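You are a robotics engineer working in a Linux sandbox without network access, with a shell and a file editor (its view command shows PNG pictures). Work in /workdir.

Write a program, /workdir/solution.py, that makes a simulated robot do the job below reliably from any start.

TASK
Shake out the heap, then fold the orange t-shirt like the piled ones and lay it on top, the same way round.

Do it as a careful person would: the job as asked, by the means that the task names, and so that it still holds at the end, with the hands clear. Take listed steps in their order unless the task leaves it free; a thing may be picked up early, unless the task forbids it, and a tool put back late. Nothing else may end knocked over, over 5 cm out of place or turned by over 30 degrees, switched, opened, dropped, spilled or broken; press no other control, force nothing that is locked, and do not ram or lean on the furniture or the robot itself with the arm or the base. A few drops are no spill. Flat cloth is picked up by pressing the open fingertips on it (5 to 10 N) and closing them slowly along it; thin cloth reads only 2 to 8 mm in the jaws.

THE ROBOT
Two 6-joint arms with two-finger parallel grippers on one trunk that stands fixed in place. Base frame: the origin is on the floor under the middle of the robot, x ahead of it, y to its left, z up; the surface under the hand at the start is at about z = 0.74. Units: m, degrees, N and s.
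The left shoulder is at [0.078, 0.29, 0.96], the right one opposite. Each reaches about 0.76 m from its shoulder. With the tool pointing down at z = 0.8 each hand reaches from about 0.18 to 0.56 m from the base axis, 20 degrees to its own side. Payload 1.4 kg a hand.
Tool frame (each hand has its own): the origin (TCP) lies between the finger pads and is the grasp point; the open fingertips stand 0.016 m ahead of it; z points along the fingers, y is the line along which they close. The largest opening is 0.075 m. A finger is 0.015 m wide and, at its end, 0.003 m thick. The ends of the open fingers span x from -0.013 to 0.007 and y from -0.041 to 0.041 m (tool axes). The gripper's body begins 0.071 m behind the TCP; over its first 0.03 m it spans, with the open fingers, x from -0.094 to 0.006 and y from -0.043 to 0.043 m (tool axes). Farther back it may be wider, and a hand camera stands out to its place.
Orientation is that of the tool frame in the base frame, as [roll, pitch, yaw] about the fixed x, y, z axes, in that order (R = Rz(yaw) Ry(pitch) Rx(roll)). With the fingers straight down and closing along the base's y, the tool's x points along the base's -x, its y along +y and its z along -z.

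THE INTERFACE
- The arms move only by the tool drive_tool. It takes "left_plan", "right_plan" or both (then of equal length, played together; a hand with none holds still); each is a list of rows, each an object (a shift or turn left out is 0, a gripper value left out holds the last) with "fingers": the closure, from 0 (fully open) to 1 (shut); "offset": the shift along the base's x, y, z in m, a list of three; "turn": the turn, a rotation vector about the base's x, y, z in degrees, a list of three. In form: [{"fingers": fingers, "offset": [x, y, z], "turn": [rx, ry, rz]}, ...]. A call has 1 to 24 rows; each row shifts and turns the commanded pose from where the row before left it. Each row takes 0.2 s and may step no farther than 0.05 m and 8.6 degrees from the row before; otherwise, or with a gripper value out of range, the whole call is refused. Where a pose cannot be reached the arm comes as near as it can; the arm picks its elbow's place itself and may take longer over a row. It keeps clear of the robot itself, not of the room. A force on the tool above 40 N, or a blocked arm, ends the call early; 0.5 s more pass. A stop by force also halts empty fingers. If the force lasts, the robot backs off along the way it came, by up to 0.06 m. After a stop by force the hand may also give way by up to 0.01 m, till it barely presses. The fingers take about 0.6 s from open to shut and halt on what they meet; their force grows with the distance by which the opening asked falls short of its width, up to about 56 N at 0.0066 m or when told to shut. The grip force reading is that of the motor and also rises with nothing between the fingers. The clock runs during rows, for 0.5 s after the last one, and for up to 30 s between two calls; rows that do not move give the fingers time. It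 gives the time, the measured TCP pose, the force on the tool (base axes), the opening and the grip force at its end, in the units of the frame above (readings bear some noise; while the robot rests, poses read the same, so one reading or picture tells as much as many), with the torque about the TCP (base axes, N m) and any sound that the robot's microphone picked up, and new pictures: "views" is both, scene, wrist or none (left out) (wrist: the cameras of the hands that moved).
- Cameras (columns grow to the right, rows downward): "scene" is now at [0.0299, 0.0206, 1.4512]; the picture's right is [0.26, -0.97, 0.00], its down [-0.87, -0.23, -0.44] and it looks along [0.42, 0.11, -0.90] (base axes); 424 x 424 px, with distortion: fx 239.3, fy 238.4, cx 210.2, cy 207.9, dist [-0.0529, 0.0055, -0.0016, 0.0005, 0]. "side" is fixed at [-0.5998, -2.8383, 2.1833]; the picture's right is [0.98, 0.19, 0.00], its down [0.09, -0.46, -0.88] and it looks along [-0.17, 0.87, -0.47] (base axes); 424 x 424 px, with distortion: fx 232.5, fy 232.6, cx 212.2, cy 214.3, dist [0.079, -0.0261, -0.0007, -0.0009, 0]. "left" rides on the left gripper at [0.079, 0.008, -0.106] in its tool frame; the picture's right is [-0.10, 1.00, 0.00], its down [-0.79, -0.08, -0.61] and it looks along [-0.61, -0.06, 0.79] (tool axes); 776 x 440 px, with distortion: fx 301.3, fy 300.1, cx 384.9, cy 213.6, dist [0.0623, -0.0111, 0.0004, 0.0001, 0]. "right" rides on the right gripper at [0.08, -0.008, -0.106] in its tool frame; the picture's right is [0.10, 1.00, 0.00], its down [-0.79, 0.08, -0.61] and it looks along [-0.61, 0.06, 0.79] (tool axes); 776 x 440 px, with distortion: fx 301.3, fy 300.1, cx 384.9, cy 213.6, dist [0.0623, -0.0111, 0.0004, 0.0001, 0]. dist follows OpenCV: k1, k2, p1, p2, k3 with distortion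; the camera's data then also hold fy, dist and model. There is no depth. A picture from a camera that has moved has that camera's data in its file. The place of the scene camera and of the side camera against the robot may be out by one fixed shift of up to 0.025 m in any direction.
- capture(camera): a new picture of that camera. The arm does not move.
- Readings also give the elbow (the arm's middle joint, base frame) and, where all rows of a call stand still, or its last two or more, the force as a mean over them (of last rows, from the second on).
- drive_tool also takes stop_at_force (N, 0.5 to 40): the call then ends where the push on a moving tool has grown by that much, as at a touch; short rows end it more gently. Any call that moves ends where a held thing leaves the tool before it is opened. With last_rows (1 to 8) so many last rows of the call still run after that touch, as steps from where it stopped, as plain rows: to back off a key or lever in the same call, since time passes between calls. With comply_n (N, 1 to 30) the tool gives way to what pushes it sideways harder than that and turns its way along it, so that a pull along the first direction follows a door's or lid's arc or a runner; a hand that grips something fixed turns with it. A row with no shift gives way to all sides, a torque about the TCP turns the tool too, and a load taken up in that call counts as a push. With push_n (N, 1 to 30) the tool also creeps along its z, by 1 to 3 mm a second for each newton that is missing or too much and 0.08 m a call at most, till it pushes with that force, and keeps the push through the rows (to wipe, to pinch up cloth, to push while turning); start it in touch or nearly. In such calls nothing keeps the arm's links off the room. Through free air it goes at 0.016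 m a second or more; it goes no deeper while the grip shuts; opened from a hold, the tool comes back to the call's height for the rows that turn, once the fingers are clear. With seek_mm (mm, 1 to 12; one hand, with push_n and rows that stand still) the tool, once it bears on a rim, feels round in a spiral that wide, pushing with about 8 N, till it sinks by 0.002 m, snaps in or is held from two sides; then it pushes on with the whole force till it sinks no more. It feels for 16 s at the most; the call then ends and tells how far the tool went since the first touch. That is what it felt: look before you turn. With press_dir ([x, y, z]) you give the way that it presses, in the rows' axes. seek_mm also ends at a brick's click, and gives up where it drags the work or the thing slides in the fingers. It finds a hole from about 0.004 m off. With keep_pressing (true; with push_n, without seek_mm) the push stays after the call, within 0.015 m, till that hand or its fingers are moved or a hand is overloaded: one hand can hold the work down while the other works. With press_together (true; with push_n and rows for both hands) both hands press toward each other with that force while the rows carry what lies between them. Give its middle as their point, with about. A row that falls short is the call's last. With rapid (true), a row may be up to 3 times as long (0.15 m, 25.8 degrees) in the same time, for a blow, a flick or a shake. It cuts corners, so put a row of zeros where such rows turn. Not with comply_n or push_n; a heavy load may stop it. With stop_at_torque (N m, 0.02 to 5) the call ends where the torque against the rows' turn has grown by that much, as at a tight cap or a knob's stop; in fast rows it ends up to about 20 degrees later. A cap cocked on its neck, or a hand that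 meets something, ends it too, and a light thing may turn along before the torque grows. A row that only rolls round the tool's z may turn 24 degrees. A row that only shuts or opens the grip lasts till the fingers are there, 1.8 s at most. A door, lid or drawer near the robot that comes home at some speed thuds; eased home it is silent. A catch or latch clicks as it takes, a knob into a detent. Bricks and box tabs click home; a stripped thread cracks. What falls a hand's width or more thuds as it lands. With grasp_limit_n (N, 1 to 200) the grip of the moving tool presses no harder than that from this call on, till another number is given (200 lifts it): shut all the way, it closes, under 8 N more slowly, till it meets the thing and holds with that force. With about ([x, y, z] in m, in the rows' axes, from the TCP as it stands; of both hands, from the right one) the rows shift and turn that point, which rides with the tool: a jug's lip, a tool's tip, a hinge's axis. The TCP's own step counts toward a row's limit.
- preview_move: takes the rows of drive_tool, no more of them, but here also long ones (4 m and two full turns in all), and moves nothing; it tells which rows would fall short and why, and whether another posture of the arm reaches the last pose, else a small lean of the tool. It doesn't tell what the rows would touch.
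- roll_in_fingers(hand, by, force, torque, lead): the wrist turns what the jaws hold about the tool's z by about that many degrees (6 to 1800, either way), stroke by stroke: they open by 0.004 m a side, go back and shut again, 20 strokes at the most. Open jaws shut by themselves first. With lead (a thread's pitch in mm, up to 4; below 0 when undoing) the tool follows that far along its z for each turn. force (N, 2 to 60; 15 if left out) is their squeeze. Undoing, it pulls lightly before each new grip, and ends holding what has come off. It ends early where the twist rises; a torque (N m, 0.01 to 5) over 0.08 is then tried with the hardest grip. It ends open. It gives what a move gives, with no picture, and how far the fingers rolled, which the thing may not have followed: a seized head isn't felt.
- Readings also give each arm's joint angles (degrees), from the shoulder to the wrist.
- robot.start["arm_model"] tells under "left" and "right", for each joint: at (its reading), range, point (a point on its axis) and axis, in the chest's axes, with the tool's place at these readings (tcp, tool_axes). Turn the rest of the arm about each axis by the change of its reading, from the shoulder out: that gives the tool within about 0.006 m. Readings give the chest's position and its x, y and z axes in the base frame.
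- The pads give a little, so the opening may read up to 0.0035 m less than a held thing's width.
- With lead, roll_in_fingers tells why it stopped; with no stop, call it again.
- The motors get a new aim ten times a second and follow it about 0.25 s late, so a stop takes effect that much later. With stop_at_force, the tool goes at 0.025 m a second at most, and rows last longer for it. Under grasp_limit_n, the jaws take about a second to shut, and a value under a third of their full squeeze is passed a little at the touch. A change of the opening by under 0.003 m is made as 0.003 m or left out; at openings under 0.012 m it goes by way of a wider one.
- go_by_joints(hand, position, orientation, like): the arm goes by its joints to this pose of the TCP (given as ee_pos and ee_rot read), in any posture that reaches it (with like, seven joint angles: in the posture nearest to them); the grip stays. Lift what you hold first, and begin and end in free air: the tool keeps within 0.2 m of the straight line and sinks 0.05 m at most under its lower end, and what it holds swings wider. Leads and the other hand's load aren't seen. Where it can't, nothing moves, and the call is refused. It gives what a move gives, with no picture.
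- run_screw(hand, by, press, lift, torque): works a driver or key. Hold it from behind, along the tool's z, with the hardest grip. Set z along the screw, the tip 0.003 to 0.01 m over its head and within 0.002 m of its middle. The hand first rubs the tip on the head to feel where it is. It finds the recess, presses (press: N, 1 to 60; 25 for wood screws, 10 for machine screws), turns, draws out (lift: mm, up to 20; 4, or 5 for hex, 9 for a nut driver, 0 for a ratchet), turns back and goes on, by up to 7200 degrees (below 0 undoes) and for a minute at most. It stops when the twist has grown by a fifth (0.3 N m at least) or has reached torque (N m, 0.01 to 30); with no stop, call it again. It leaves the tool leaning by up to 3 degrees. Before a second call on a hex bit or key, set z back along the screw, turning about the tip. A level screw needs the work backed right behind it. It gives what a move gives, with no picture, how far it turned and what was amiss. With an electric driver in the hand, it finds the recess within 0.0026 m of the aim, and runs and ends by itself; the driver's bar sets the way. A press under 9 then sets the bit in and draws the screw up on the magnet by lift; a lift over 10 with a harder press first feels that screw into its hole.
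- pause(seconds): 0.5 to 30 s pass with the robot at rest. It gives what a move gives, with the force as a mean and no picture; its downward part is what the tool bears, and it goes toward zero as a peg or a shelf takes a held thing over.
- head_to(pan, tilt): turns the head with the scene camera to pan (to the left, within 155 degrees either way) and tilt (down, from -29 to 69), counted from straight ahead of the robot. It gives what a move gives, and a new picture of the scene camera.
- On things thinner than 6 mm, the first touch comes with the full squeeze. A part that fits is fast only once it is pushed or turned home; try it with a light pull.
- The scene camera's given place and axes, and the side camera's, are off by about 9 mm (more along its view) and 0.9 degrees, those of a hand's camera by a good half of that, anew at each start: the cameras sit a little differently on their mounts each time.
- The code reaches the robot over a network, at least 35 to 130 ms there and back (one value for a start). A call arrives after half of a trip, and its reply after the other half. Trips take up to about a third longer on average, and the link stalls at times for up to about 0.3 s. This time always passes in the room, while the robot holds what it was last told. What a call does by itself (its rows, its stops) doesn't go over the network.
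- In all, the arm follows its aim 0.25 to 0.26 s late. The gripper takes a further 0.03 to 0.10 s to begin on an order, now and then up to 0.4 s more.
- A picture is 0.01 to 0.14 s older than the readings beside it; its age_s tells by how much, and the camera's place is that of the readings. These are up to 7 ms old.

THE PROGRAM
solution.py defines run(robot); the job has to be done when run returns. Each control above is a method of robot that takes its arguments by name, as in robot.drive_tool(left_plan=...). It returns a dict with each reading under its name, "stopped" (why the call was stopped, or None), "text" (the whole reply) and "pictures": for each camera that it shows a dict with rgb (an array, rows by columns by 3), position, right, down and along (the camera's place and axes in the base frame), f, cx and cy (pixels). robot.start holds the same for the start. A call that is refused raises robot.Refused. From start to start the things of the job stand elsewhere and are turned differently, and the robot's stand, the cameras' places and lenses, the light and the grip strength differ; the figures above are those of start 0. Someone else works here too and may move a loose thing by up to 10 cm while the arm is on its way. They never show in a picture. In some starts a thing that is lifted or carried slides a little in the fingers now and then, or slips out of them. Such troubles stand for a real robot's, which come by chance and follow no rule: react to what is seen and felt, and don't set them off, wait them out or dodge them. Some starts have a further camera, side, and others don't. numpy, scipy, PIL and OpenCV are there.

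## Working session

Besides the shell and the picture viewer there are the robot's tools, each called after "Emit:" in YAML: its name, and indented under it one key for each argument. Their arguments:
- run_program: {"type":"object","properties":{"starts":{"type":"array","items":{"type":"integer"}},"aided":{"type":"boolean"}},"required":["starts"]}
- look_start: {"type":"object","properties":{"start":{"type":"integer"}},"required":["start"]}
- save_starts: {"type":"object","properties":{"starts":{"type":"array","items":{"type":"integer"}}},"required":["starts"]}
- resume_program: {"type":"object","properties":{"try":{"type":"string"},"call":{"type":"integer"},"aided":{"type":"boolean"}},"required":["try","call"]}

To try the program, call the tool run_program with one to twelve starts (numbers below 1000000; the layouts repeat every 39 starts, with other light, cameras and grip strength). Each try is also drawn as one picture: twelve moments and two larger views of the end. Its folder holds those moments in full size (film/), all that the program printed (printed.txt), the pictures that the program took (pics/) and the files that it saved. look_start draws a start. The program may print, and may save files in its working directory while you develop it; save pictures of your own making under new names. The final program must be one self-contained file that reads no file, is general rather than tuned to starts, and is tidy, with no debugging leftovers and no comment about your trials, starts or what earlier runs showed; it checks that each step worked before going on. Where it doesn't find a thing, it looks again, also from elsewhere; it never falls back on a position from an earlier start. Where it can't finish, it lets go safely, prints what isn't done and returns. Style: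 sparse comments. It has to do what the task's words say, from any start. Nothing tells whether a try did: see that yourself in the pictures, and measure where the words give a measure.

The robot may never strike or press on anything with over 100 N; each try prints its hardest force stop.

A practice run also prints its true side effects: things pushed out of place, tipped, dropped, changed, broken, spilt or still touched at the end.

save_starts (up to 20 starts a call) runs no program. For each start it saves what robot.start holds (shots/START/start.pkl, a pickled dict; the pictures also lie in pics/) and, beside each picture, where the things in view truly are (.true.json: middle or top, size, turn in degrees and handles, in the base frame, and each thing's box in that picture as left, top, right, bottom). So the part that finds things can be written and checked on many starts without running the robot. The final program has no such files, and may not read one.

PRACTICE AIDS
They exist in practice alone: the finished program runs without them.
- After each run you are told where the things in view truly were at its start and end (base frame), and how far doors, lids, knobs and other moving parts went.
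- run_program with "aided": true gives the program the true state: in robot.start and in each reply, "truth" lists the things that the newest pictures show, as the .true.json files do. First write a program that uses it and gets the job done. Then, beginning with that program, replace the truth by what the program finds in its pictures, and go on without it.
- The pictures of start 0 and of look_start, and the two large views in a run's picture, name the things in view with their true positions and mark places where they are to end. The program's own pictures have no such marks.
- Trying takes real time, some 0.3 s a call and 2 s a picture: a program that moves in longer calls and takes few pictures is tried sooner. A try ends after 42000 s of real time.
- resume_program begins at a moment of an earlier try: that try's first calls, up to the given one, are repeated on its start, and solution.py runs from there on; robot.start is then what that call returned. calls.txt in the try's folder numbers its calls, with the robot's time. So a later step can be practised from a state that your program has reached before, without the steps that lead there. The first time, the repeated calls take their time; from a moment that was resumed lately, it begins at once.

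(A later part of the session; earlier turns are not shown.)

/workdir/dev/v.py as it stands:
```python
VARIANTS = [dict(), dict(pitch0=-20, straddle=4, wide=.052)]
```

```bash
cd /workdir/dev; wc -l p1_base.py p2_arm.py p3_see.py p4_job.py dbg.py v.py mk.sh; cat p1_base.py p2_arm.py
```

```text
   75 p1_base.py
  290 p2_arm.py
  323 p3_see.py
  396 p4_job.py
  111 dbg.py
    1 v.py
    4 mk.sh
 1200 total
"""Shakes out the orange t-shirt, folds it like the piled ones and lays it on their pile."""
import copy

import cv2
import numpy as np
from scipy.ndimage import binary_fill_holes, distance_transform_edt
from scipy.optimize import least_squares
from scipy.spatial.distance import cdist
from scipy.spatial.transform import Rotation

HANDS = ('left', 'right')
SIDE = {'left': 1, 'right': -1}
UP = np.array([0., 0., 1.])
TABLE = 0.74
PILE_TOP = 0.804
TIP = 0.016


class Failed(Exception):
    """A step did not work."""


class Missed(Failed):
    """A grip did not work, and the shirt still lies much as it did."""


def vec(*values):
    return np.array(values, float)


def dot(a, b):
    return (a * b).sum(-1, keepdims=True)


def unit(degrees):
    return vec(np.cos(np.radians(degrees)), np.sin(np.radians(degrees)), 0)


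def turn(degrees):
    return Rotation.from_rotvec(np.array(degrees, float), degrees=True).as_matrix()


def turn_between(start, end):
    return Rotation.from_matrix(end @ start.T).as_rotvec(degrees=True)


def facing(heading, lean=0, tilt=0):
    """Fingers down, closing across the heading; lean swings them ahead, tilt to the left."""
    return turn([0, 0, heading]) @ turn([tilt, 0, 0]) @ turn([0, -lean, 0]) @ np.diag([-1., 1, -1])


class Frame:
    """A place on the table, with its first axis toward the collar and its second to the left."""

    def __init__(self, x, y, angle):
        self.x, self.y, self.angle = x, y, angle
        self.axes = np.array([unit(angle), unit(angle + 90), UP])

    def __call__(self, along, across, z=0.):
        return self.world(vec(along, across, z))

    def world(self, points):
        return vec(self.x, self.y, 0) + points @ self.axes

    def local(self, points):
        return (points - vec(self.x, self.y, 0)) @ self.axes.T

    def moved(self, along=0., across=0., angle=0.):
        return Frame(*self(along, across)[:2], self.angle + angle)

    def toward(self, other, share):
        return Frame(*(a + (b - a) * share for a, b in
                       ((self.x, other.x), (self.y, other.y), (self.angle, other.angle))))


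# ---------------------------------------------------------------- arms

LINKS = (0.264, 0.2522, 0.0739, 0.1825)
KINK = 13.75
JOINT_LOW, JOINT_HIGH = vec(-150, -84, 30, -83, -70, -112), vec(150, 114, 165, 83, 70, 112)
STIFFNESS = vec(80, 78, 80, 15, 12, 12)
RADII = vec(*[.035] * 4, .05, .04, .04, .04, .045, .035, .04, .035, .04, .05, .03, .025)
WRIST, BULKY = slice(8, 11), [-4, -3, -1]
# Balls round a hand (tool axes from the fingertips, and radius), which must clear the trunk's front beam.
HULL = np.array([(-.075, .041, -.078, .027), (-.075, -.041, -.078, .027), (-.008, .016, -.076, .05),
                 (-.008, -.016, -.076, .05), (.097, 0, -.13, .01), (-.012, 0, -.037, .049), (-.042, 0, -.193, .032)])
BEAM_FRONT, BEAM_BOTTOM, BEAM_TOP = .161, .8, .858
LEEWAY = np.array([(lean, tilt, yaw) for lean in range(-40, 41, 5) for tilt in range(-45, 46, 9)
                   for yaw in range(-30, 31, 10)], float)


class Posture:
    """Joints and covering balls of an arm with its fingertips at tip; takes many attitudes at once."""

    def __init__(self, hand, tip, attitude):
        x, z = attitude[..., 0], attitude[..., 2]
        base = vec(.06, .3 * SIDE[hand], .96)
        wrist = tip - LINKS[3] * z - .044 * x
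        out = (wrist - base) * vec(1, 1, 0)
        out /= np.sqrt(dot(out, out))
        across = np.cross(UP, out)
        last = z - across * dot(z, across)
        last /= np.sqrt(dot(last, last))
        normal = np.cross(last, across)
        shoulder, knuckle = base + .02 * out, wrist - LINKS[2] * last
        span = np.sqrt(dot(knuckle - shoulder, knuckle - shoulder))

        def pitch(v):
            return np.arctan2(dot(v, out), v[..., 2:]) % (2 * np.pi)

        bend = (LINKS[0] ** 2 + span ** 2 - LINKS[1] ** 2) / (2 * LINKS[0] * span)
        upper = pitch(knuckle - shoulder) - np.arccos(np.clip(bend, -1, 1))
        elbow = shoulder + LINKS[0] * (out * np.sin(upper) + UP * np.cos(upper))
        fore = pitch(knuckle - elbow)
        self.joints = vec(0, 0, KINK, -KINK, 0, 0) + np.degrees(np.concatenate(
            [np.arctan2(out[..., 1:2], out[..., :1]), upper, fore - upper, pitch(last) - fore,
             np.arcsin(dot(z, across)), np.arctan2(dot(np.cross(x, normal), z), -dot(normal, x))], -1))
        self.slack = (np.minimum(self.joints - JOINT_LOW, JOINT_HIGH - self.joints).min(-1)
                      - 1e3 * np.maximum(span[..., 0] - LINKS[0] - LINKS[1], 0))
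        self.balls = np.stack([
            *(a + (b - a) * t for a, b in ((shoulder, elbow), (elbow, knuckle)) for t in (0, .25, .5, .75)),
            knuckle, wrist + .04 * normal, wrist + .07 * normal, wrist + .035 * z, tip - .13 * z - .044 * x,
            tip - .11 * z - .05 * x, tip - .05 * z, tip - .122 * z + .08 * x], -2)
        hull = np.concatenate([self.balls[..., WRIST, :], tip + HULL[:, :3] @ np.swapaxes(attitude, -1, -2)], -2)
        nearest = np.clip(hull, (-1, -1, BEAM_BOTTOM), (BEAM_FRONT, 1, BEAM_TOP))
        self.clearance = (np.linalg.norm(hull - nearest, axis=-1) - np.r_[RADII[WRIST], HULL[:, 3]]).min(-1)
        self.pivots = [base, shoulder, elbow, knuckle, wrist, wrist]
        self.hinges = [UP, across, across, across, normal, z]


def pose_of(hand, joints):
    out, across = unit(joints[0]), unit(joints[0] + 90)
    upper, fore, last = (out * np.sin(a) + UP * np.cos(a) for a in
                         np.radians(np.cumsum(joints[1:4]) - vec(0, KINK, 0)))
    z = last * np.cos(np.radians(joints[4])) + across * np.sin(np.radians(joints[4]))
    x = turn(z * joints[5]) @ np.cross(across, last)
    wrist = vec(.06, .3 * SIDE[hand], .96) + .02 * out + vec(*LINKS[:3]) @ np.array([upper, fore, last])
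    return wrist + LINKS[3] * z + .044 * x, np.column_stack([x, np.cross(z, x), z])


def pressing(hand, tip, attitude, force):
    """The command under which the soft joints press the fingertips down at tip with that force."""
    arm = Posture(hand, tip, attitude)
    hinges = np.array(arm.hinges)
    levers = np.cross(hinges, tip - np.array(arm.pivots))
    give = levers @ (-force * UP) / STIFFNESS
    return tip + give @ levers, turn(np.degrees(give @ hinges)) @ attitude


def sunk(hand, pose, z):
    """The pose at height z on the slanting line along which the arm gives way when it presses down."""
    tip, attitude = pose
    give = pressing(hand, tip, attitude, 1)[0] - tip
    return tip + give * (z - tip[2]) / give[2], attitude


def gaps(left, right):
    apart = cdist(left.reshape(-1, 3), right.reshape(-1, 3)).reshape(*left.shape[:2], *right.shape[:2])
    return (apart - RADII[:, None, None] - RADII).min((1, 3))


def attitudes(hand, tips, wish, level, pile, before):
    """The least costly attitudes near the wished one at all tips: costs, attitudes and balls at each tip."""
    leeway = LEEWAY[LEEWAY[:, 1] == 0] if level else LEEWAY
    options = wish @ turn(np.outer(leeway[:, 0], [0, -1, 0])) @ turn(np.outer(leeway[:, 1], [1, 0, 0]))
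    cost = leeway ** 2 @ vec(1, 1, 4 if level else 2)
    if before:
        options = options @ turn(np.outer(leeway[:, 2], [0, 0, 2]))
        rolls = Posture(hand, tips[0], options).joints[:, 5] - Posture(hand, *before[hand]).joints[5]
        cost = cost + 1e3 * np.maximum(np.abs(rolls) - 80, 0) + P['steady'] * turn_between(before[hand][1], options) ** 2 @ np.ones(3)
    else:
        options = turn(np.outer(leeway[:, 2], UP)) @ options
    arms = [Posture(hand, tip, options) for tip in tips]
    for arm in arms:
        bulky = arm.balls[:, BULKY]
        ground = TABLE + .01
        if pile is not None:
            ground = np.where(np.linalg.norm(pile.local(bulky)[..., :2], axis=-1) < .14, PILE_TOP + .01, ground)
        above = (bulky[..., 2] - RADII[BULKY] - ground).min(1)
        slack = np.minimum(arm.slack, np.minimum(arm.joints[:, 2] - JOINT_LOW[2], JOINT_HIGH[2] - arm.joints[:, 2]) - 15)
        cost = (cost + 1e3 * np.maximum((7 if level else 4) - slack, 0)
                + 1e6 * np.maximum(-np.minimum(above, arm.clearance - .02), 0))
    best = np.argsort(cost)[:200]
    return cost[best], options[best], [arm.balls[best] for arm in arms]


def arrange(wish, *others, level=False, pile=None, before=None):
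    """Keeps the fingertips where wished and turns the hands so that the arms get there, and to the other poses.

    Given the poses before, the hands may also roll less than wished.
    """
    options = [attitudes(hand, [poses[hand][0] for poses in (wish, *others)], wish[hand][1], level, pile, before)
               for hand in wish]
    total = options[0][0]
    if len(wish) == 2:
        apart = np.min(list(map(gaps, options[0][2], options[1][2])), 0)
        total = total[:, None] + options[1][0] + 2e5 * np.maximum(.036 - apart, 0)
    picks = np.unravel_index(total.argmin(), total.shape)
    return {hand: (wish[hand][0], option[1][i]) for hand, option, i in zip(wish, options, picks)}


def shifted(poses, offset):
    return {hand: (tip + (offset[hand] if isinstance(offset, dict) else offset), attitude)
            for hand, (tip, attitude) in poses.items()}


def parted(poses, distance):
    """The poses with each hand that much farther from the other one."""
    line = poses['left'][0] - poses['right'][0]
    return shifted(poses, {hand: line / np.linalg.norm(line) * distance * SIDE[hand] for hand in HANDS})


def jaws(poses, opening):
    """The poses at which the lower fingertips of tilted jaws, that far open, lie at the given ones."""
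    return shifted(poses, {hand: attitude[:, 1] * np.sign(attitude[2, 1]) * opening / 2
                           for hand, (_, attitude) in poses.items()})


class Arms:
    """Moves the hands by poses: {hand: (fingertip position, attitude)}."""

    PARKED = {'left': (vec(.25, .52, .96), facing(0, 10)), 'right': (vec(.2, -.58, .98), facing(-40))}

    def __init__(self, robot):
        self.robot, self.reading = robot, robot.start
        self.aim = {hand: self.pose(hand) for hand in HANDS}

    def pose(self, hand):
        attitude = Rotation.from_euler('xyz', self.reading[hand + '_ee_rot'], degrees=True).as_matrix()
        return np.array(self.reading[hand + '_ee_pos']) + TIP * attitude[:, 2], attitude

    def sight(self, hand):
        return self.reading['pictures'][hand], *self.pose(hand), self.reading[hand + '_finger_gap']

    def hold(self, least=.0004):
        """Whether both hands have at least that much cloth between their fingers."""
        return all(least < self.reading[hand + '_finger_gap'] < .02 for hand in HANDS)

    def play(self, steps, openings=None, views=None, **options):
        """Runs one row a step and returns how many steps were left undone."""
        for first in range(0, len(steps), 24):
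            plans = {hand + '_plan': [] for hand in steps[0]}
            for i, step in enumerate(steps[first:first + 24], first):
                for hand, (tip, attitude) in step.items():
                    tip0, attitude0 = self.aim[hand]
                    row = {'offset': (tip - tip0 - TIP * (attitude - attitude0)[:, 2]).tolist(),
                           'turn': turn_between(attitude0, attitude).tolist()}
                    if openings is not None:
                        row['fingers'] = float(1 - openings[min(i, len(openings) - 1)] / .075)
                    plans[hand + '_plan'].append(row)
                    self.aim[hand] = tip, attitude
            if views and first + 24 >= len(steps):
                options['views'] = views
            self.reading = self.robot.drive_tool(**plans, **options)
            if self.reading['stopped'] or 'short by' in self.reading['text']:
                self.aim.update({hand: self.pose(hand) for hand in steps[0]})
                return len(steps) - first
        return 0

    def route(self, ways, speed, rate=40):
        keys = [{hand: self.aim[hand] for hand in ways[0]}, *ways]
        turns = [{h: turn_between(a[h][1], b[h][1]) for h in b} for a, b in zip(keys, ways)]
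        times = np.cumsum([0] + [
            max(max(np.linalg.norm(b[h][0] - a[h][0]) / speed, np.linalg.norm(t[h]) / rate, 1e-6) for h in b)
            for a, b, t in zip(keys, ways, turns)])
        steps = []
        for now in np.linspace(0, times[-1], int(times[-1] / .2) + 2)[1:]:
            i = min(np.searchsorted(times, now), len(ways)) - 1
            share = (now - times[i]) / (times[i + 1] - times[i])
            steps.append({h: (tip + (ways[i][h][0] - tip) * share, turn(turns[i][h] * share) @ attitude)
                          for h, (tip, attitude) in keys[i].items()})
        return steps

    def go(self, *ways, speed=.2, rest=0, **options):
        steps = self.route(ways, speed)
        return not self.play(steps + steps[-1:] * rest, **options)

    def travel(self, goal, **options):
        """Goes through free air by even turns of the joints."""
        for _ in range(3):
            ends = {h: (Posture(h, *self.aim[h]).joints, Posture(h, *goal[h]).joints) for h in goal}
            ways = [{h: pose_of(h, a + (b - a) * share) for h, (a, b) in ends.items()}
                    for share in np.linspace(0, 1, 13)[1:-1]]
            arrived = self.go(*ways, goal, speed=.235, **options)
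            astray = [hand for hand in goal if np.linalg.norm(self.pose(hand)[0] - goal[hand][0]) > .016]
            if arrived and not astray:
                return
            self.aim.update({hand: self.pose(hand) for hand in astray})
        raise Failed('the hands could not get to their place')

    def park(self, **options):
        self.travel(self.PARKED, **options)

    def carry(self, *ways, speed=.18, **options):
        """Follows the ways with cloth in both hands, and goes on after a mere hitch."""
        for _ in range(3):
            done = self.go(*ways, speed=speed, **options)
            if not self.hold():
                raise Failed('the shirt slipped out of the fingers')
            if done:
                return
            distance = [sum(np.linalg.norm(way[h][0] - self.aim[h][0]) for h in HANDS) for way in ways]
            ways = ways[min(np.argmin(distance) + 1, len(ways) - 1):]
        if distance[-1] > .04:
            raise Failed('the hands could not carry the shirt on')

    def press(self, poses, force=6, **options):
        """Lowers the fingertips on to what lies under them; the force may be given for each hand."""
        poses = dict(poses)
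        force = force if isinstance(force, dict) else dict.fromkeys(poses, force)
        ways = [{hand: sunk(hand, pose, pose[0][2] + .012) for hand, pose in poses.items()}]
        for _ in range(4):
            self.go(*ways, {hand: pressing(hand, *pose, force[hand]) for hand, pose in poses.items()},
                    speed=.025, rest=2, stop_at_force=25, **options)
            if self.reading['stopped']:
                raise Missed('the hands could not get down to the shirt')
            excess = {hand: self.reading.get(hand + '_mean force', self.reading[hand + '_force'])[2] - force[hand]
                      for hand in poses}
            wrong = [hand for hand in poses if not -1.5 < excess[hand] < 8]
            if not wrong:
                return
            ways = []
            for hand in wrong:
                poses[hand] = sunk(hand, poses[hand], self.pose(hand)[0][2] - (.002 if excess[hand] < 0 else 0))

    def pinch(self, opening):
        """Closes the pressing fingertips along the cloth."""
        self.play([shifted(self.aim, UP * .0015 * (i % 2)) for i in range(7)],
                  openings=[*np.linspace(opening, .015, 6)[1:], 0])

    def let_go(self):
        self.play([self.aim] * 2, openings=[.03])
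        back = shifted(self.aim, {hand: -.04 * attitude[:, 2] for hand, (_, attitude) in self.aim.items()})
        self.go(arrange(back), arrange(shifted(parted(back, .025), UP * .07)), speed=.1)

    def scoop(self, poses, opening, depth):
        """Slides the lower fingertips of tilted jaws from the poses under two opposite edges, and shuts them."""
        start = jaws({hand: pressing(hand, *sunk(hand, pose, self.pose(hand)[0][2]), P['preload'])
                      for hand, pose in poses.items()}, -opening)
        end = parted(start, -depth - .005)
        self.play([jaws(start, opening)])
        for _ in range(4):
            if self.go(jaws(end, opening), speed=.025, stop_at_force=18):
                break
            stuck = max(HANDS, key=lambda hand: np.linalg.norm(jaws(end, opening)[hand][0] - self.aim[hand][0]))
            end.update(shifted({stuck: end[stuck]}, UP * .0015))
            self.go({stuck: shifted(parted(self.aim, .004), UP * .004)[stuck]})
        else:
            raise Missed('the fingers could not get under the shirt')
        openings = [*np.linspace(opening, .015, 6)[1:], 0, 0]
        self.play([jaws(end, max(width, .01)) for width in openings], openings=openings)

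    def gather(self, poses, opening, way):
        """Shuts the jaws on a thick edge: the lower fingertips slide that way along the table, the upper ones stay."""
        start = jaws({hand: pressing(hand, *sunk(hand, pose, self.pose(hand)[0][2]), P['preload'])
                      for hand, pose in poses.items()}, -opening)
        openings = [opening, *np.linspace(opening, .015, 8)[1:], 0, 0]
        self.play([jaws(shifted(start, way * (opening - max(width, .01)) * P['gather']), max(width, .01)) for width in openings], openings=openings)

    def unclasp(self, way):
        """Opens tilted jaws and draws them off the cloth's end along the way."""
        self.play([self.aim] * 2, openings=[.032])
        out = arrange(shifted(self.aim, way), before=self.aim)
        self.go(out, speed=.06)
        self.go(*(arrange(shifted(parted(out, .5 * rise), UP * rise)) for rise in (.03, .06, .1)), speed=.15)
```

```bash
cd /workdir/dev; cat p4_job.py
```

```text
# ---------------------------------------------------------------- the job

FLOOR = TABLE + .002
GAZES = ((-8, 62), (-22, 58), (8, 58))
TRAY_HALF_WIDTH = .115
PINCH, INSET = .04, .01
SCOOP = .05
P = dict({'in': .027}, outer=1.5, hem_grip=.018, off=.035, tips=.086, arch=.08, taut=.006, tilt=60, depth=.042, roll=45, fold=.08, fold_hem=.06, short=.035, hem=.054, tense=.01, straddle=3, hem_pitch=15,
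         fold_grip=.025, wide=.056, behind=.01, pitch0=-15, pull=.004, gather=.8, rest=.018, over=.13, swing=25, sink=.025, last=.028, preload=2, steady=.2,
         inset=.009, inside=.011, toe=65, flip_tilt=10, star=.40, end=-.01, comb=.035, back=-.02, dip=.015, dip2=.08, flag=20, yaw=55, lead=.012)


def crease_of(back, side):
    """The line along which a side is folded, from the shoulder toward the hem."""
    return back.moved(-.08, side * P['fold'], side * np.degrees((P['fold_hem'] - P['fold']) / .28))


def flanking(frame, z, half, tilt, pitch=0):
    """Hands tilted in from the two sides, one finger over the other."""
    both = turn([0, 0, frame.angle]) @ turn([0, -pitch, 0])
    return {hand: (frame(0, SIDE[hand] * half, z), both @ facing(0, 0, -SIDE[hand] * tilt)) for hand in HANDS}


def rolled(frame, z, half, tilt, roll, pitch=0):
    """Flanking hands that have turned an end up and over toward the robot."""
    return {hand: (tip, attitude @ turn([0, 0, SIDE[hand] * roll]))
            for hand, (tip, attitude) in flanking(frame, z, half, tilt, pitch).items()}


def astride(frame, z, half, pitch, lean=32):
    """Hands side by side that close along the first axis."""
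    both = turn([0, 0, frame.angle]) @ turn([0, -pitch, 0])
    return {hand: (frame(0, SIDE[hand] * half, z), both @ turn([-SIDE[hand] * lean, 0, 0]) @ facing(-90)) for hand in HANDS}


def arch(start, end, height):
    """Poses on an arch from one to the other."""
    return [{hand: (tip + (end[hand][0] - tip) * (1 - np.cos(np.pi * share)) / 2
                    + UP * height * np.sin(np.pi * share),
                    turn(turn_between(attitude, end[hand][1]) * share) @ attitude)
             for hand, (tip, attitude) in start.items()} for share in np.linspace(0, 1, 7)[1:]]


def reaching(hand, tip, heading):
    """The attitude nearest to that heading in which the hand gets to a place on the table."""
    way = tip[:2] - vec(.06, .3 * SIDE[hand])
    far = np.linalg.norm(way)
    return facing(np.interp(far, (.55, .7), (heading, np.degrees(np.arctan2(way[1], way[0])))),
                  np.interp(far, (.4, .55, .7), (5, 20, 48)))


class Job:
    def __init__(self, robot):
        self.robot, self.arms = robot, Arms(robot)
        self.gaze, self.camera_shift, self.camera_turn = None, np.zeros(3), np.eye(3)
        self.scene = self.shirt = self.pile = self.cameras = None
        self.bias, self.misses, self.angle, self.rise = dict.fromkeys(HANDS, np.zeros(3)), 0, 0, 0

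    def view(self, reading):
        view = View(reading['pictures']['scene'])
        view.position, view.axes = view.position + self.camera_shift, view.axes @ self.camera_turn
        return view

    def see(self, scene):
        self.scene, self.shirt, self.pile = scene, Shirt(scene, self.rise), find_pile(scene)
        return self.pile is not None and self.shirt.area > .005

    def look(self):
        self.arms.park()
        for gaze in GAZES:
            reading = (self.robot.capture(camera='scene') if gaze == self.gaze
                       else self.robot.head_to(pan=gaze[0], tilt=gaze[1]))
            self.gaze = gaze
            if self.see(self.view(reading)):
                return
        raise Failed('the shirt and the pile are not both in sight')

    def calibrate(self):
        """Sets the head's camera right by what the hands' cameras see from close by."""
        arms, scene, shirt = self.arms, self.scene, self.shirt.spread()
        arms.travel(arrange({'left': (shirt(-.02, 0, .79), facing(shirt.angle, -10)),
                             'right': (self.pile(0, 0, .83), facing(self.pile.angle, -10))}),
                    rest=1, views='wrist')
        self.cameras = {hand: HandCamera(*arms.sight(hand)) for hand in HANDS}
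        views = [(self.cameras[hand].view(*arms.sight(hand)), arms.pose(hand)[0], vec(.004, .004, .004, 3, 3, 3))
                 for hand in HANDS]
        shift = offset_between(scene.cover(ORANGE, TABLE + .005), views[0][0].cover(ORANGE, TABLE + .005))
        rough = scene.moved(np.r_[shift, 0, 0, 0], scene.position)
        self.see(rough)
        cameras, _ = adjust([(rough, rough.position, vec(.02, .02, .02, .7, .7, .7))] + views,
                            [(ORANGE, FLAT_EDGES, self.shirt.spread()), (TEAL, PILE_EDGES, self.pile)],
                            (.025, .02, .012, .008, .006))
        self.camera_shift = cameras[0].position - scene.position
        self.camera_turn = scene.axes.T @ cameras[0].axes
        self.see(cameras[0])
        arms.go(arrange(shifted(arms.aim, UP * .07)))

    def aims(self, wish):
        return arrange(shifted(wish, self.bias), pile=self.pile)

    def carry(self, *wishes, **options):
        self.arms.carry(*map(self.aims, wishes), **options)

    def roll(self, *wishes, **options):
        ways = [self.arms.aim]
        for wish in wishes:
            ways.append(arrange(shifted(wish, self.bias), pile=self.pile, before=ways[-1]))
        self.arms.carry(*ways[1:], **options)

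    def standing(self, hand):
        """Where the pressing fingertips truly are, going by the cloth's edges in the hand's picture."""
        picture, tip, attitude, opening = self.arms.sight(hand)
        view = self.cameras[hand].view(picture, tip, attitude, opening)
        true, agreement = self.shirt.align(view, jaws({hand: (tip, attitude)}, -opening)[hand][0])
        rotation = true.axes @ view.axes.T
        seen = true.position + rotation @ (tip - view.position)
        if agreement < .8 or np.linalg.norm(seen - tip) > .032:
            return vec(*(tip - self.bias[hand])[:2], seen[2]), attitude, agreement
        ray = (tip - view.position) / np.linalg.norm(tip - view.position)
        if self.rise > .01 and ray[2] > -.6:  # a grazing view of a thick packet tells no distance
            level = ray * (1, 1, 0) / np.linalg.norm(ray[:2])
            seen -= level * (level @ (seen - tip))
        return seen, rotation @ attitude, agreement

    def set_down(self, poses, opening, force, dips=None):
        """Presses the open fingertips on the table at these places, and returns the poses that it took.

        The jaws are brought to these slopes (degrees along the tool's y) if any are given.
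        """
        arms, places = self.arms, {hand: tip for hand, (tip, _) in poses.items()}
        clear = UP * (.025 + 1.5 * self.rise)
        arms.travel(arrange(shifted(parted(poses, .025), UP * .11), pile=self.pile))
        ways, self.bias = [shifted(poses, clear + UP * .005)], dict.fromkeys(HANDS, np.zeros(3))
        for tries_left in (2, 1, 0):
            arms.go(*ways, openings=[opening])
            arms.press(poses, force, views='wrist')
            better, right = {}, True
            for hand, pose in poses.items():
                aim, attitude = sunk(hand, pose, arms.pose(hand)[0][2] - .001)
                tip, true, agreement = self.standing(hand)
                self.bias[hand] = arms.pose(hand)[0] - tip
                miss = (places[hand] - tip)[:2]
                slope = np.cross(UP, true[:, 1]) * (np.degrees(true[2, 1]) - dips[hand] if dips else 0)
                right &= np.linalg.norm(miss) < .005 and np.linalg.norm(slope) < 2
                better[hand] = aim + vec(*miss, 0), turn(slope) @ attitude
            if right or not tries_left:
                return poses
            poses, ways = better, [shifted(arms.aim, clear), shifted(better, clear - UP * .007)]

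    def take(self, wish):
        """Pinches up the shirt at its edge with both hands, and returns their poses."""
        poses = arrange(wish, shifted(wish, UP * .04), level=True, pile=self.pile)
        middle, dip = GRID[self.shirt.mask].mean(0), P['outer'] + self.misses
        dips = {hand: dip * np.sign((middle - tip)[:2] @ attitude[:2, 1]) for hand, (tip, attitude) in poses.items()}
        self.set_down({hand: (tip, attitude @ turn([dips[hand] * attitude[2, 2], 0, 0]))
                       for hand, (tip, attitude) in poses.items()}, PINCH, 6 + self.misses, dips)
        self.arms.pinch(PINCH)
        if not self.arms.hold(.0009):
            raise Missed('the fingers got no hold of the shirt')
        return poses

    def straddle(self, wish, opening, *others):
        """Sets the lower fingertips of tilted jaws on the table at the wished places; the others are reached too."""
        fitted = arrange(jaws(wish, opening), jaws(shifted(wish, UP * .04), opening), *others, pile=self.pile)
        return self.set_down(jaws({hand: (wish[hand][0], fitted[hand][1]) for hand in HANDS}, opening), opening, P['straddle'])

    def slide(self, starts, ends):
        """Presses the fingertips on the cloth at the starts, and slides it to the ends."""
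        arms = self.arms
        first, last = (arrange({hand: (tip + UP * .003, reaching(hand, tip, 0)) for hand, tip in tips.items()},
                               pile=self.pile) for tips in (starts, ends))
        arms.travel(arrange(shifted(first, UP * .1), pile=self.pile))
        arms.go(shifted(first, UP * .03), openings=[.015])
        arms.press(first, 3)
        arms.go({hand: pressing(hand, vec(*tip[:2], arms.pose(hand)[0][2]), attitude, 3)
                 for hand, (tip, attitude) in last.items()}, speed=.025, stop_at_force=25)
        arms.go(*(shifted({hand: arms.pose(hand) for hand in HANDS}, UP * rise) for rise in (.015, .1)), speed=.1)

    def rim(self):
        """How far to the left the pile's tray goes where the shirt is folded."""
        return max(self.pile(x - self.pile.x, TRAY_HALF_WIDTH)[1] for x in (.36, .46))

    def berth(self):
        """Where the star of the open shirt can lie clear of the tray."""
        y = max(self.rim() + .235, .095)
        return Frame(np.interp(y, (.1, .15), (P['star'], .418)), y, 5)

    def shake(self, wish):
        high = self.aims(wish)
        low = shifted(high, -UP * .045)
        self.arms.play([high, low] * 3 + [low] * 2, rapid=True)

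    def draw_out(self, shirt):
        """Draws the shirt by its shoulders to where the hands have room at its hem."""
        goal = Frame(.51, (shirt.y + self.berth().y) / 2, shirt.angle / 3)
        self.slide(*({hand: frame(.06, SIDE[hand] * .1, FLOOR) for hand in HANDS} for frame in (shirt, goal)))

    def shake_out(self):
        """Lifts the shirt by its hem corners, shakes it and lays it face down, the collar toward the robot."""
        shirt = self.shirt.spread()
        if min(shirt(HEM, across)[0] for across in (-.125, .125)) < (.25 if self.misses else .27):
            self.draw_out(shirt)
            self.look()
            shirt = self.shirt.spread()
        inset, toe = P['inset'], P['toe']
        half = HALF_WIDTH - P['inside']
        grip, place, length = shirt.moved(HEM + inset), self.berth().moved(-COLLAR), COLLAR - HEM - inset

        def holding(frame, height, pitch, share=1, tilt=P['flip_tilt'], taut=P['taut']):
            swing = toe + share * (180 - 2 * toe)
            both = turn([0, 0, frame.angle]) @ turn([0, -pitch, 0])
            headings = {'left': min(swing, 115), 'right': 180 - swing}
            return {hand: (frame(0, SIDE[hand] * (half + taut), FLOOR + height),
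                           both @ turn([-SIDE[hand] * tilt, 0, 0]) @ facing(headings[hand])) for hand in HANDS}

        held = self.take(holding(grip, 0, 0, 0, 0, 0))
        self.carry(shifted(held, UP * .05 + shirt.axes[0] * .01), holding(grip.moved(.06), .15, 10, .3),
                   holding(grip.moved(.1), .26, 30, .6), holding(place.moved(.08), length + .05, 45, .8), speed=.2)
        self.shake(holding(place.moved(.08), length + .08, 45, .8))
        self.carry(holding(place.moved(P['back'] - .01), length + .025, 45, .8), speed=.12)
        end = place.moved(length + P['end'])
        self.carry(*[holding(place.moved(along), height, pitch) for along, height, pitch in (
            (P['back'], length - P['dip'], 45), (.05, length - P['dip2'], 35), (length - .16, .15, 15), (length - .07, .07, 5))],
            holding(end, .014, 5), speed=.15)
        self.arms.play([self.arms.aim] * 2, openings=[.03])
        combed = shifted(self.arms.aim, {hand: end.axes[0] * P['comb'] + end.axes[1] * SIDE[hand] * .035 for hand in HANDS})
        self.arms.go(arrange(combed), arrange(shifted(parted(combed, .01), UP * .03)),
                     arrange(shifted(parted(combed, .02), UP * .1)), speed=.1)

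    def smooth(self):
        """Strokes both sleeves outward if one is tucked in."""
        back = self.shirt.face_down()
        if min(abs(self.shirt.cuff(back, side)[1]) for side in (-1, 1)) > .2:
            return
        self.slide({hand: back(*self.shirt.cuff(back, SIDE[hand]) + (.003, -SIDE[hand] * .022), FLOOR) for hand in HANDS},
                   {hand: back(-.045, SIDE[hand] * .205, FLOOR) for hand in HANDS})

    def bare_view(self):
        """The head's latest view, without the arms."""
        view = self.view(self.arms.reading)
        for hand in HANDS:
            view.hide(Posture(hand, *self.arms.pose(hand)).balls)
        return view

    def overhang(self, back, side, goal):
        """How far the crease lies outside its place, at the hem (left hand) and at the shoulder (right hand)."""
        view = self.bare_view()
        crease, excess = crease_of(self.shirt.follow(view, back, side, goal), side), {}
        for hand, stretch in (('left', (.19, .27)), ('right', (-.02, .04))):
            points = np.array([crease(along, 0, TABLE + .012) for along in np.linspace(*stretch, 15)])
            found, offsets = view.ends(ORANGE, points, points * 0 + side * crease.axes[1], .04)
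            excess[hand] = np.median(offsets[found]) if found.sum() > 3 else np.nan
        return excess

    def fold_right(self):
        back, rim = self.shirt.face_down(), self.rim()
        self.fold_side(back, -1, max(back.y - max(rim + .15, np.clip(rim + .19, .055, .07)), 0))

    def fold_left(self):
        back = self.shirt.half_folded(self.angle)
        self.fold_side(back, 1, max(self.rim() + .19 - back(-.08, 0)[1], 0))
        self.rise = .005

    def fold_side(self, back, side, shift):
        """Draws the shirt outward by shift at a hem corner and a sleeve, and lays that side over the back."""
        hem = self.shirt.reach(back, side * .11, 1) - .02
        widest = .2 if side < 0 else np.clip(.26 - back(-.06, 0)[1], .15, .2)
        spots = {'left': vec(hem, self.shirt.edge(back, hem, side) - side * INSET),
                 'right': self.shirt.shoulder(back, side, widest, INSET)}
        headings = {'left': back.angle, 'right': back.angle + (55 if side > 0 else -45)}
        held = self.take({hand: (back(*spot, FLOOR), reaching(hand, back(*spot), headings[hand]))
                          for hand, spot in spots.items()})
        goal = back.moved(0, side * shift)
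        crease = crease_of(goal, side)
        places = {hand: crease.local(goal(*spot))[:2] * vec(1, side) for hand, spot in spots.items()}
        lengths = {hand: radius - P['short'] - .012 * (side > 0 and hand == 'right') for hand, (_, radius) in places.items()}
        laid = {'left': turn(crease.axes[0] * side * P['roll']) @ held['left'][1],
                'right': turn(-goal.axes[1] * P['flag']) @ facing(goal.angle - side * P['yaw'])}
        rise = np.interp(goal(*spots['right'])[1] - self.rim(), (-.04, -.01), (.06, 0)) + (.04 if side * shift > .01 else 0)

        def holding(out, up, share):
            poses = {}
            for hand, (along, radius) in places.items():
                radius = np.interp(out, (-1, 1), (lengths[hand], radius))
                height = .02 + max(up * radius, rise * (out > -.1) * (hand == 'right'))
                poses[hand] = (crease(along, side * out * radius, FLOOR + height),
                               turn(turn_between(held[hand][1], laid[hand]) * share) @ held[hand][1])
            return poses

        self.carry(shifted(held, UP * .012), holding(1, 0, 0), holding(.6, .35, .15), holding(0, .65, .55),
                   holding(-.5, .4, .9), holding(-1, 0, 1), speed=.1, views='scene')
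        for _ in range(3):
            excess = {hand: np.nan_to_num(value) for hand, value in self.overhang(back, side, goal).items()}
            if max(excess.values()) < .004:
                break
            for hand in HANDS:
                lengths[hand] = min(lengths[hand] + np.clip(1.8 * excess[hand], -.008, .04), .135)
            self.carry(holding(-1, 0, 1), speed=.05, views='scene')
        self.arms.let_go()
        self.angle = goal.angle

    def fold_hem(self):
        """Clasps the hem from both sides and carries it over on to the shoulders."""
        strip, length, _ = self.shirt.box(self.angle)
        along, depth = min(self.shirt.reach(strip, across, 1) for across in (-.045, .045)) - P['hem_grip'], P['depth']
        right, left = (self.shirt.edge(strip, along - .005, side) for side in (-1, 1))
        grip, half = strip.moved(along, (left + right) / 2), (left - right) / 2 + .012
        wish = flanking(grip, FLOOR, half, P['tilt'])
        poses = self.straddle(wish, SCOOP, jaws(shifted(parted(wish, -depth), UP * .005), .02))
        self.arms.scoop(poses, SCOOP, depth)
        if not self.arms.hold(.002):
            raise Missed('the fingers got no hold of the hem')
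        half += P['tense'] - depth
        start = self.aims(flanking(grip, FLOOR + .02, half, P['tilt']))
        laid = self.aims(rolled(strip.moved(-length + P['hem']), FLOOR + .04, half, 50, 112, P['hem_pitch']))
        self.arms.carry(start, *map(arrange, arch(start, laid, P['arch'])), speed=.12)
        self.arms.unclasp(-strip.axes[0] * P['off'] + UP * .004)
        self.angle, self.rise = strip.angle, .013

    def landing(self):
        """Where the collar end of the shirt that is being laid on the pile lies, as the frame of a piled one."""
        frame, region = self.pile, drawn(FOLDED * 1.6, self.pile.moved(.02))
        shirt = Shirt(self.view(self.arms.reading), PILE_TOP - TABLE + .007, region)
        for _ in range(2):
            sides = [[shirt.edge(frame, along, side) for side in (-1, 1)] for along in (.025, .04, .055)]
            frame = frame.moved(0, np.median(np.mean(sides, 1)))
            right, left = (max(shirt.reach(frame, side * across, 1) for across in (.03, .04, .05)) for side in (-1, 1))
            frame = frame.moved((left + right) / 2 - P['tips'])
        return frame.moved(angle=np.degrees((right - left) / .09))

    def stack(self):
        """Lifts the folded shirt by its fold, and lays it on the pile front up, the collar first."""
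        packet, length, _ = self.shirt.box(self.angle)
        opening = P['wide']
        right, left = (self.shirt.edge(packet, length - .03, side) for side in (-1, 1))
        grip, half = packet.moved(0, (left + right) / 2), max((left - right) / 2 - P['in'], .045)
        right, left = (self.shirt.reach(grip, side * half, 1) for side in (-1, 1))
        grip = grip.moved((left + right) / 2, 0, np.degrees((right - left) / 2 / half)).moved(P['behind'])
        self.arms.gather(self.straddle(astride(grip, FLOOR, half, P['pitch0'] - 4 * self.misses), opening), opening, -grip.axes[0])
        if not self.arms.hold(.0052 - .001 * self.misses):
            raise Missed('the fingers got no hold of the fold')
        grip, half, hang = grip.moved(-opening * .8), half + P['pull'], 2 * length - P['fold_grip']
        high = PILE_TOP + hang + .03
        self.roll(*(astride(grip.moved(-back), z, half, pitch) for back, z, pitch in (
            (0, FLOOR + .025, -10), (.015, FLOOR + .08, -10), (.06, FLOOR + .15, 0), (.06, high, 10))), speed=.12)

        def drape(place):
            end, down = place.moved(P['fold_grip'] - length), hang - P['sink']
            over = P['over']
            while over > .07 and np.linalg.norm((end(0, half) + self.pile.axes[0] * over)[:2] - (.06, .3)) > .78:
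                over -= .005
            return [astride(Frame(*(end(0, 0) + self.pile.axes[0] * along)[:2], end.angle), z, half, pitch)
                    for along, z, pitch in ((over, high, 35), (over, PILE_TOP + down, 35),
                                            (P['over'] * .55, PILE_TOP + down * .62, 45),
                                            (.015, PILE_TOP + .045, 50), (0, PILE_TOP + P['last'], 50))]

        place = self.pile.moved(P['rest'])
        over = Frame(*np.mean([tip for tip, _ in drape(place)[0].values()], 0)[:2], place.angle)
        self.roll(*(astride(grip.moved(-.06).toward(over, share), high, half, 10 + 25 * share)
                    for share in (.25, .5, .75, 1)), speed=.15)
        self.roll(*drape(place)[1:], speed=.08, views='scene')
        for trust in (.6, 0, 0):
            lies, before = self.landing(), place
            along, across, _ = self.pile.local(lies(0, 0))
            angle = trust * np.clip(lies.angle - self.pile.angle + 2, -11, 11)
            if max(abs(along), abs(across), abs(angle) / 400) < .007:
                break
            place = Frame(*(place(0, 0) + self.pile(0, 0) - lies(0, 0))[:2], place.angle - angle)
            if abs(across) < .008 and abs(angle) < 2.8 and along > -.004:
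                self.roll(drape(place)[-1], speed=.04, views='scene')
            else:
                self.roll(*drape(before)[-2::-1], *drape(place), speed=.08, views='scene')
        self.arms.let_go()

    def attempt(self, step):
        """Looks and takes the step; after a missed grip it lets go and starts the step anew."""
        for self.misses in range(4):
            self.look()
            try:
                return step()
            except Missed as miss:
                reason = str(miss)
                self.arms.go({hand: (self.arms.pose(hand)[0] + UP * .008, self.arms.aim[hand][1]) for hand in HANDS}, speed=.05)
                self.arms.let_go()
        raise Failed(reason)

    def do(self):
        self.look()
        self.calibrate()
        for step in (self.shake_out, self.smooth, self.fold_right, self.fold_left, self.fold_hem, self.stack):
            self.attempt(step)
        self.arms.park()


def run(robot):
    Job(robot).do()
```

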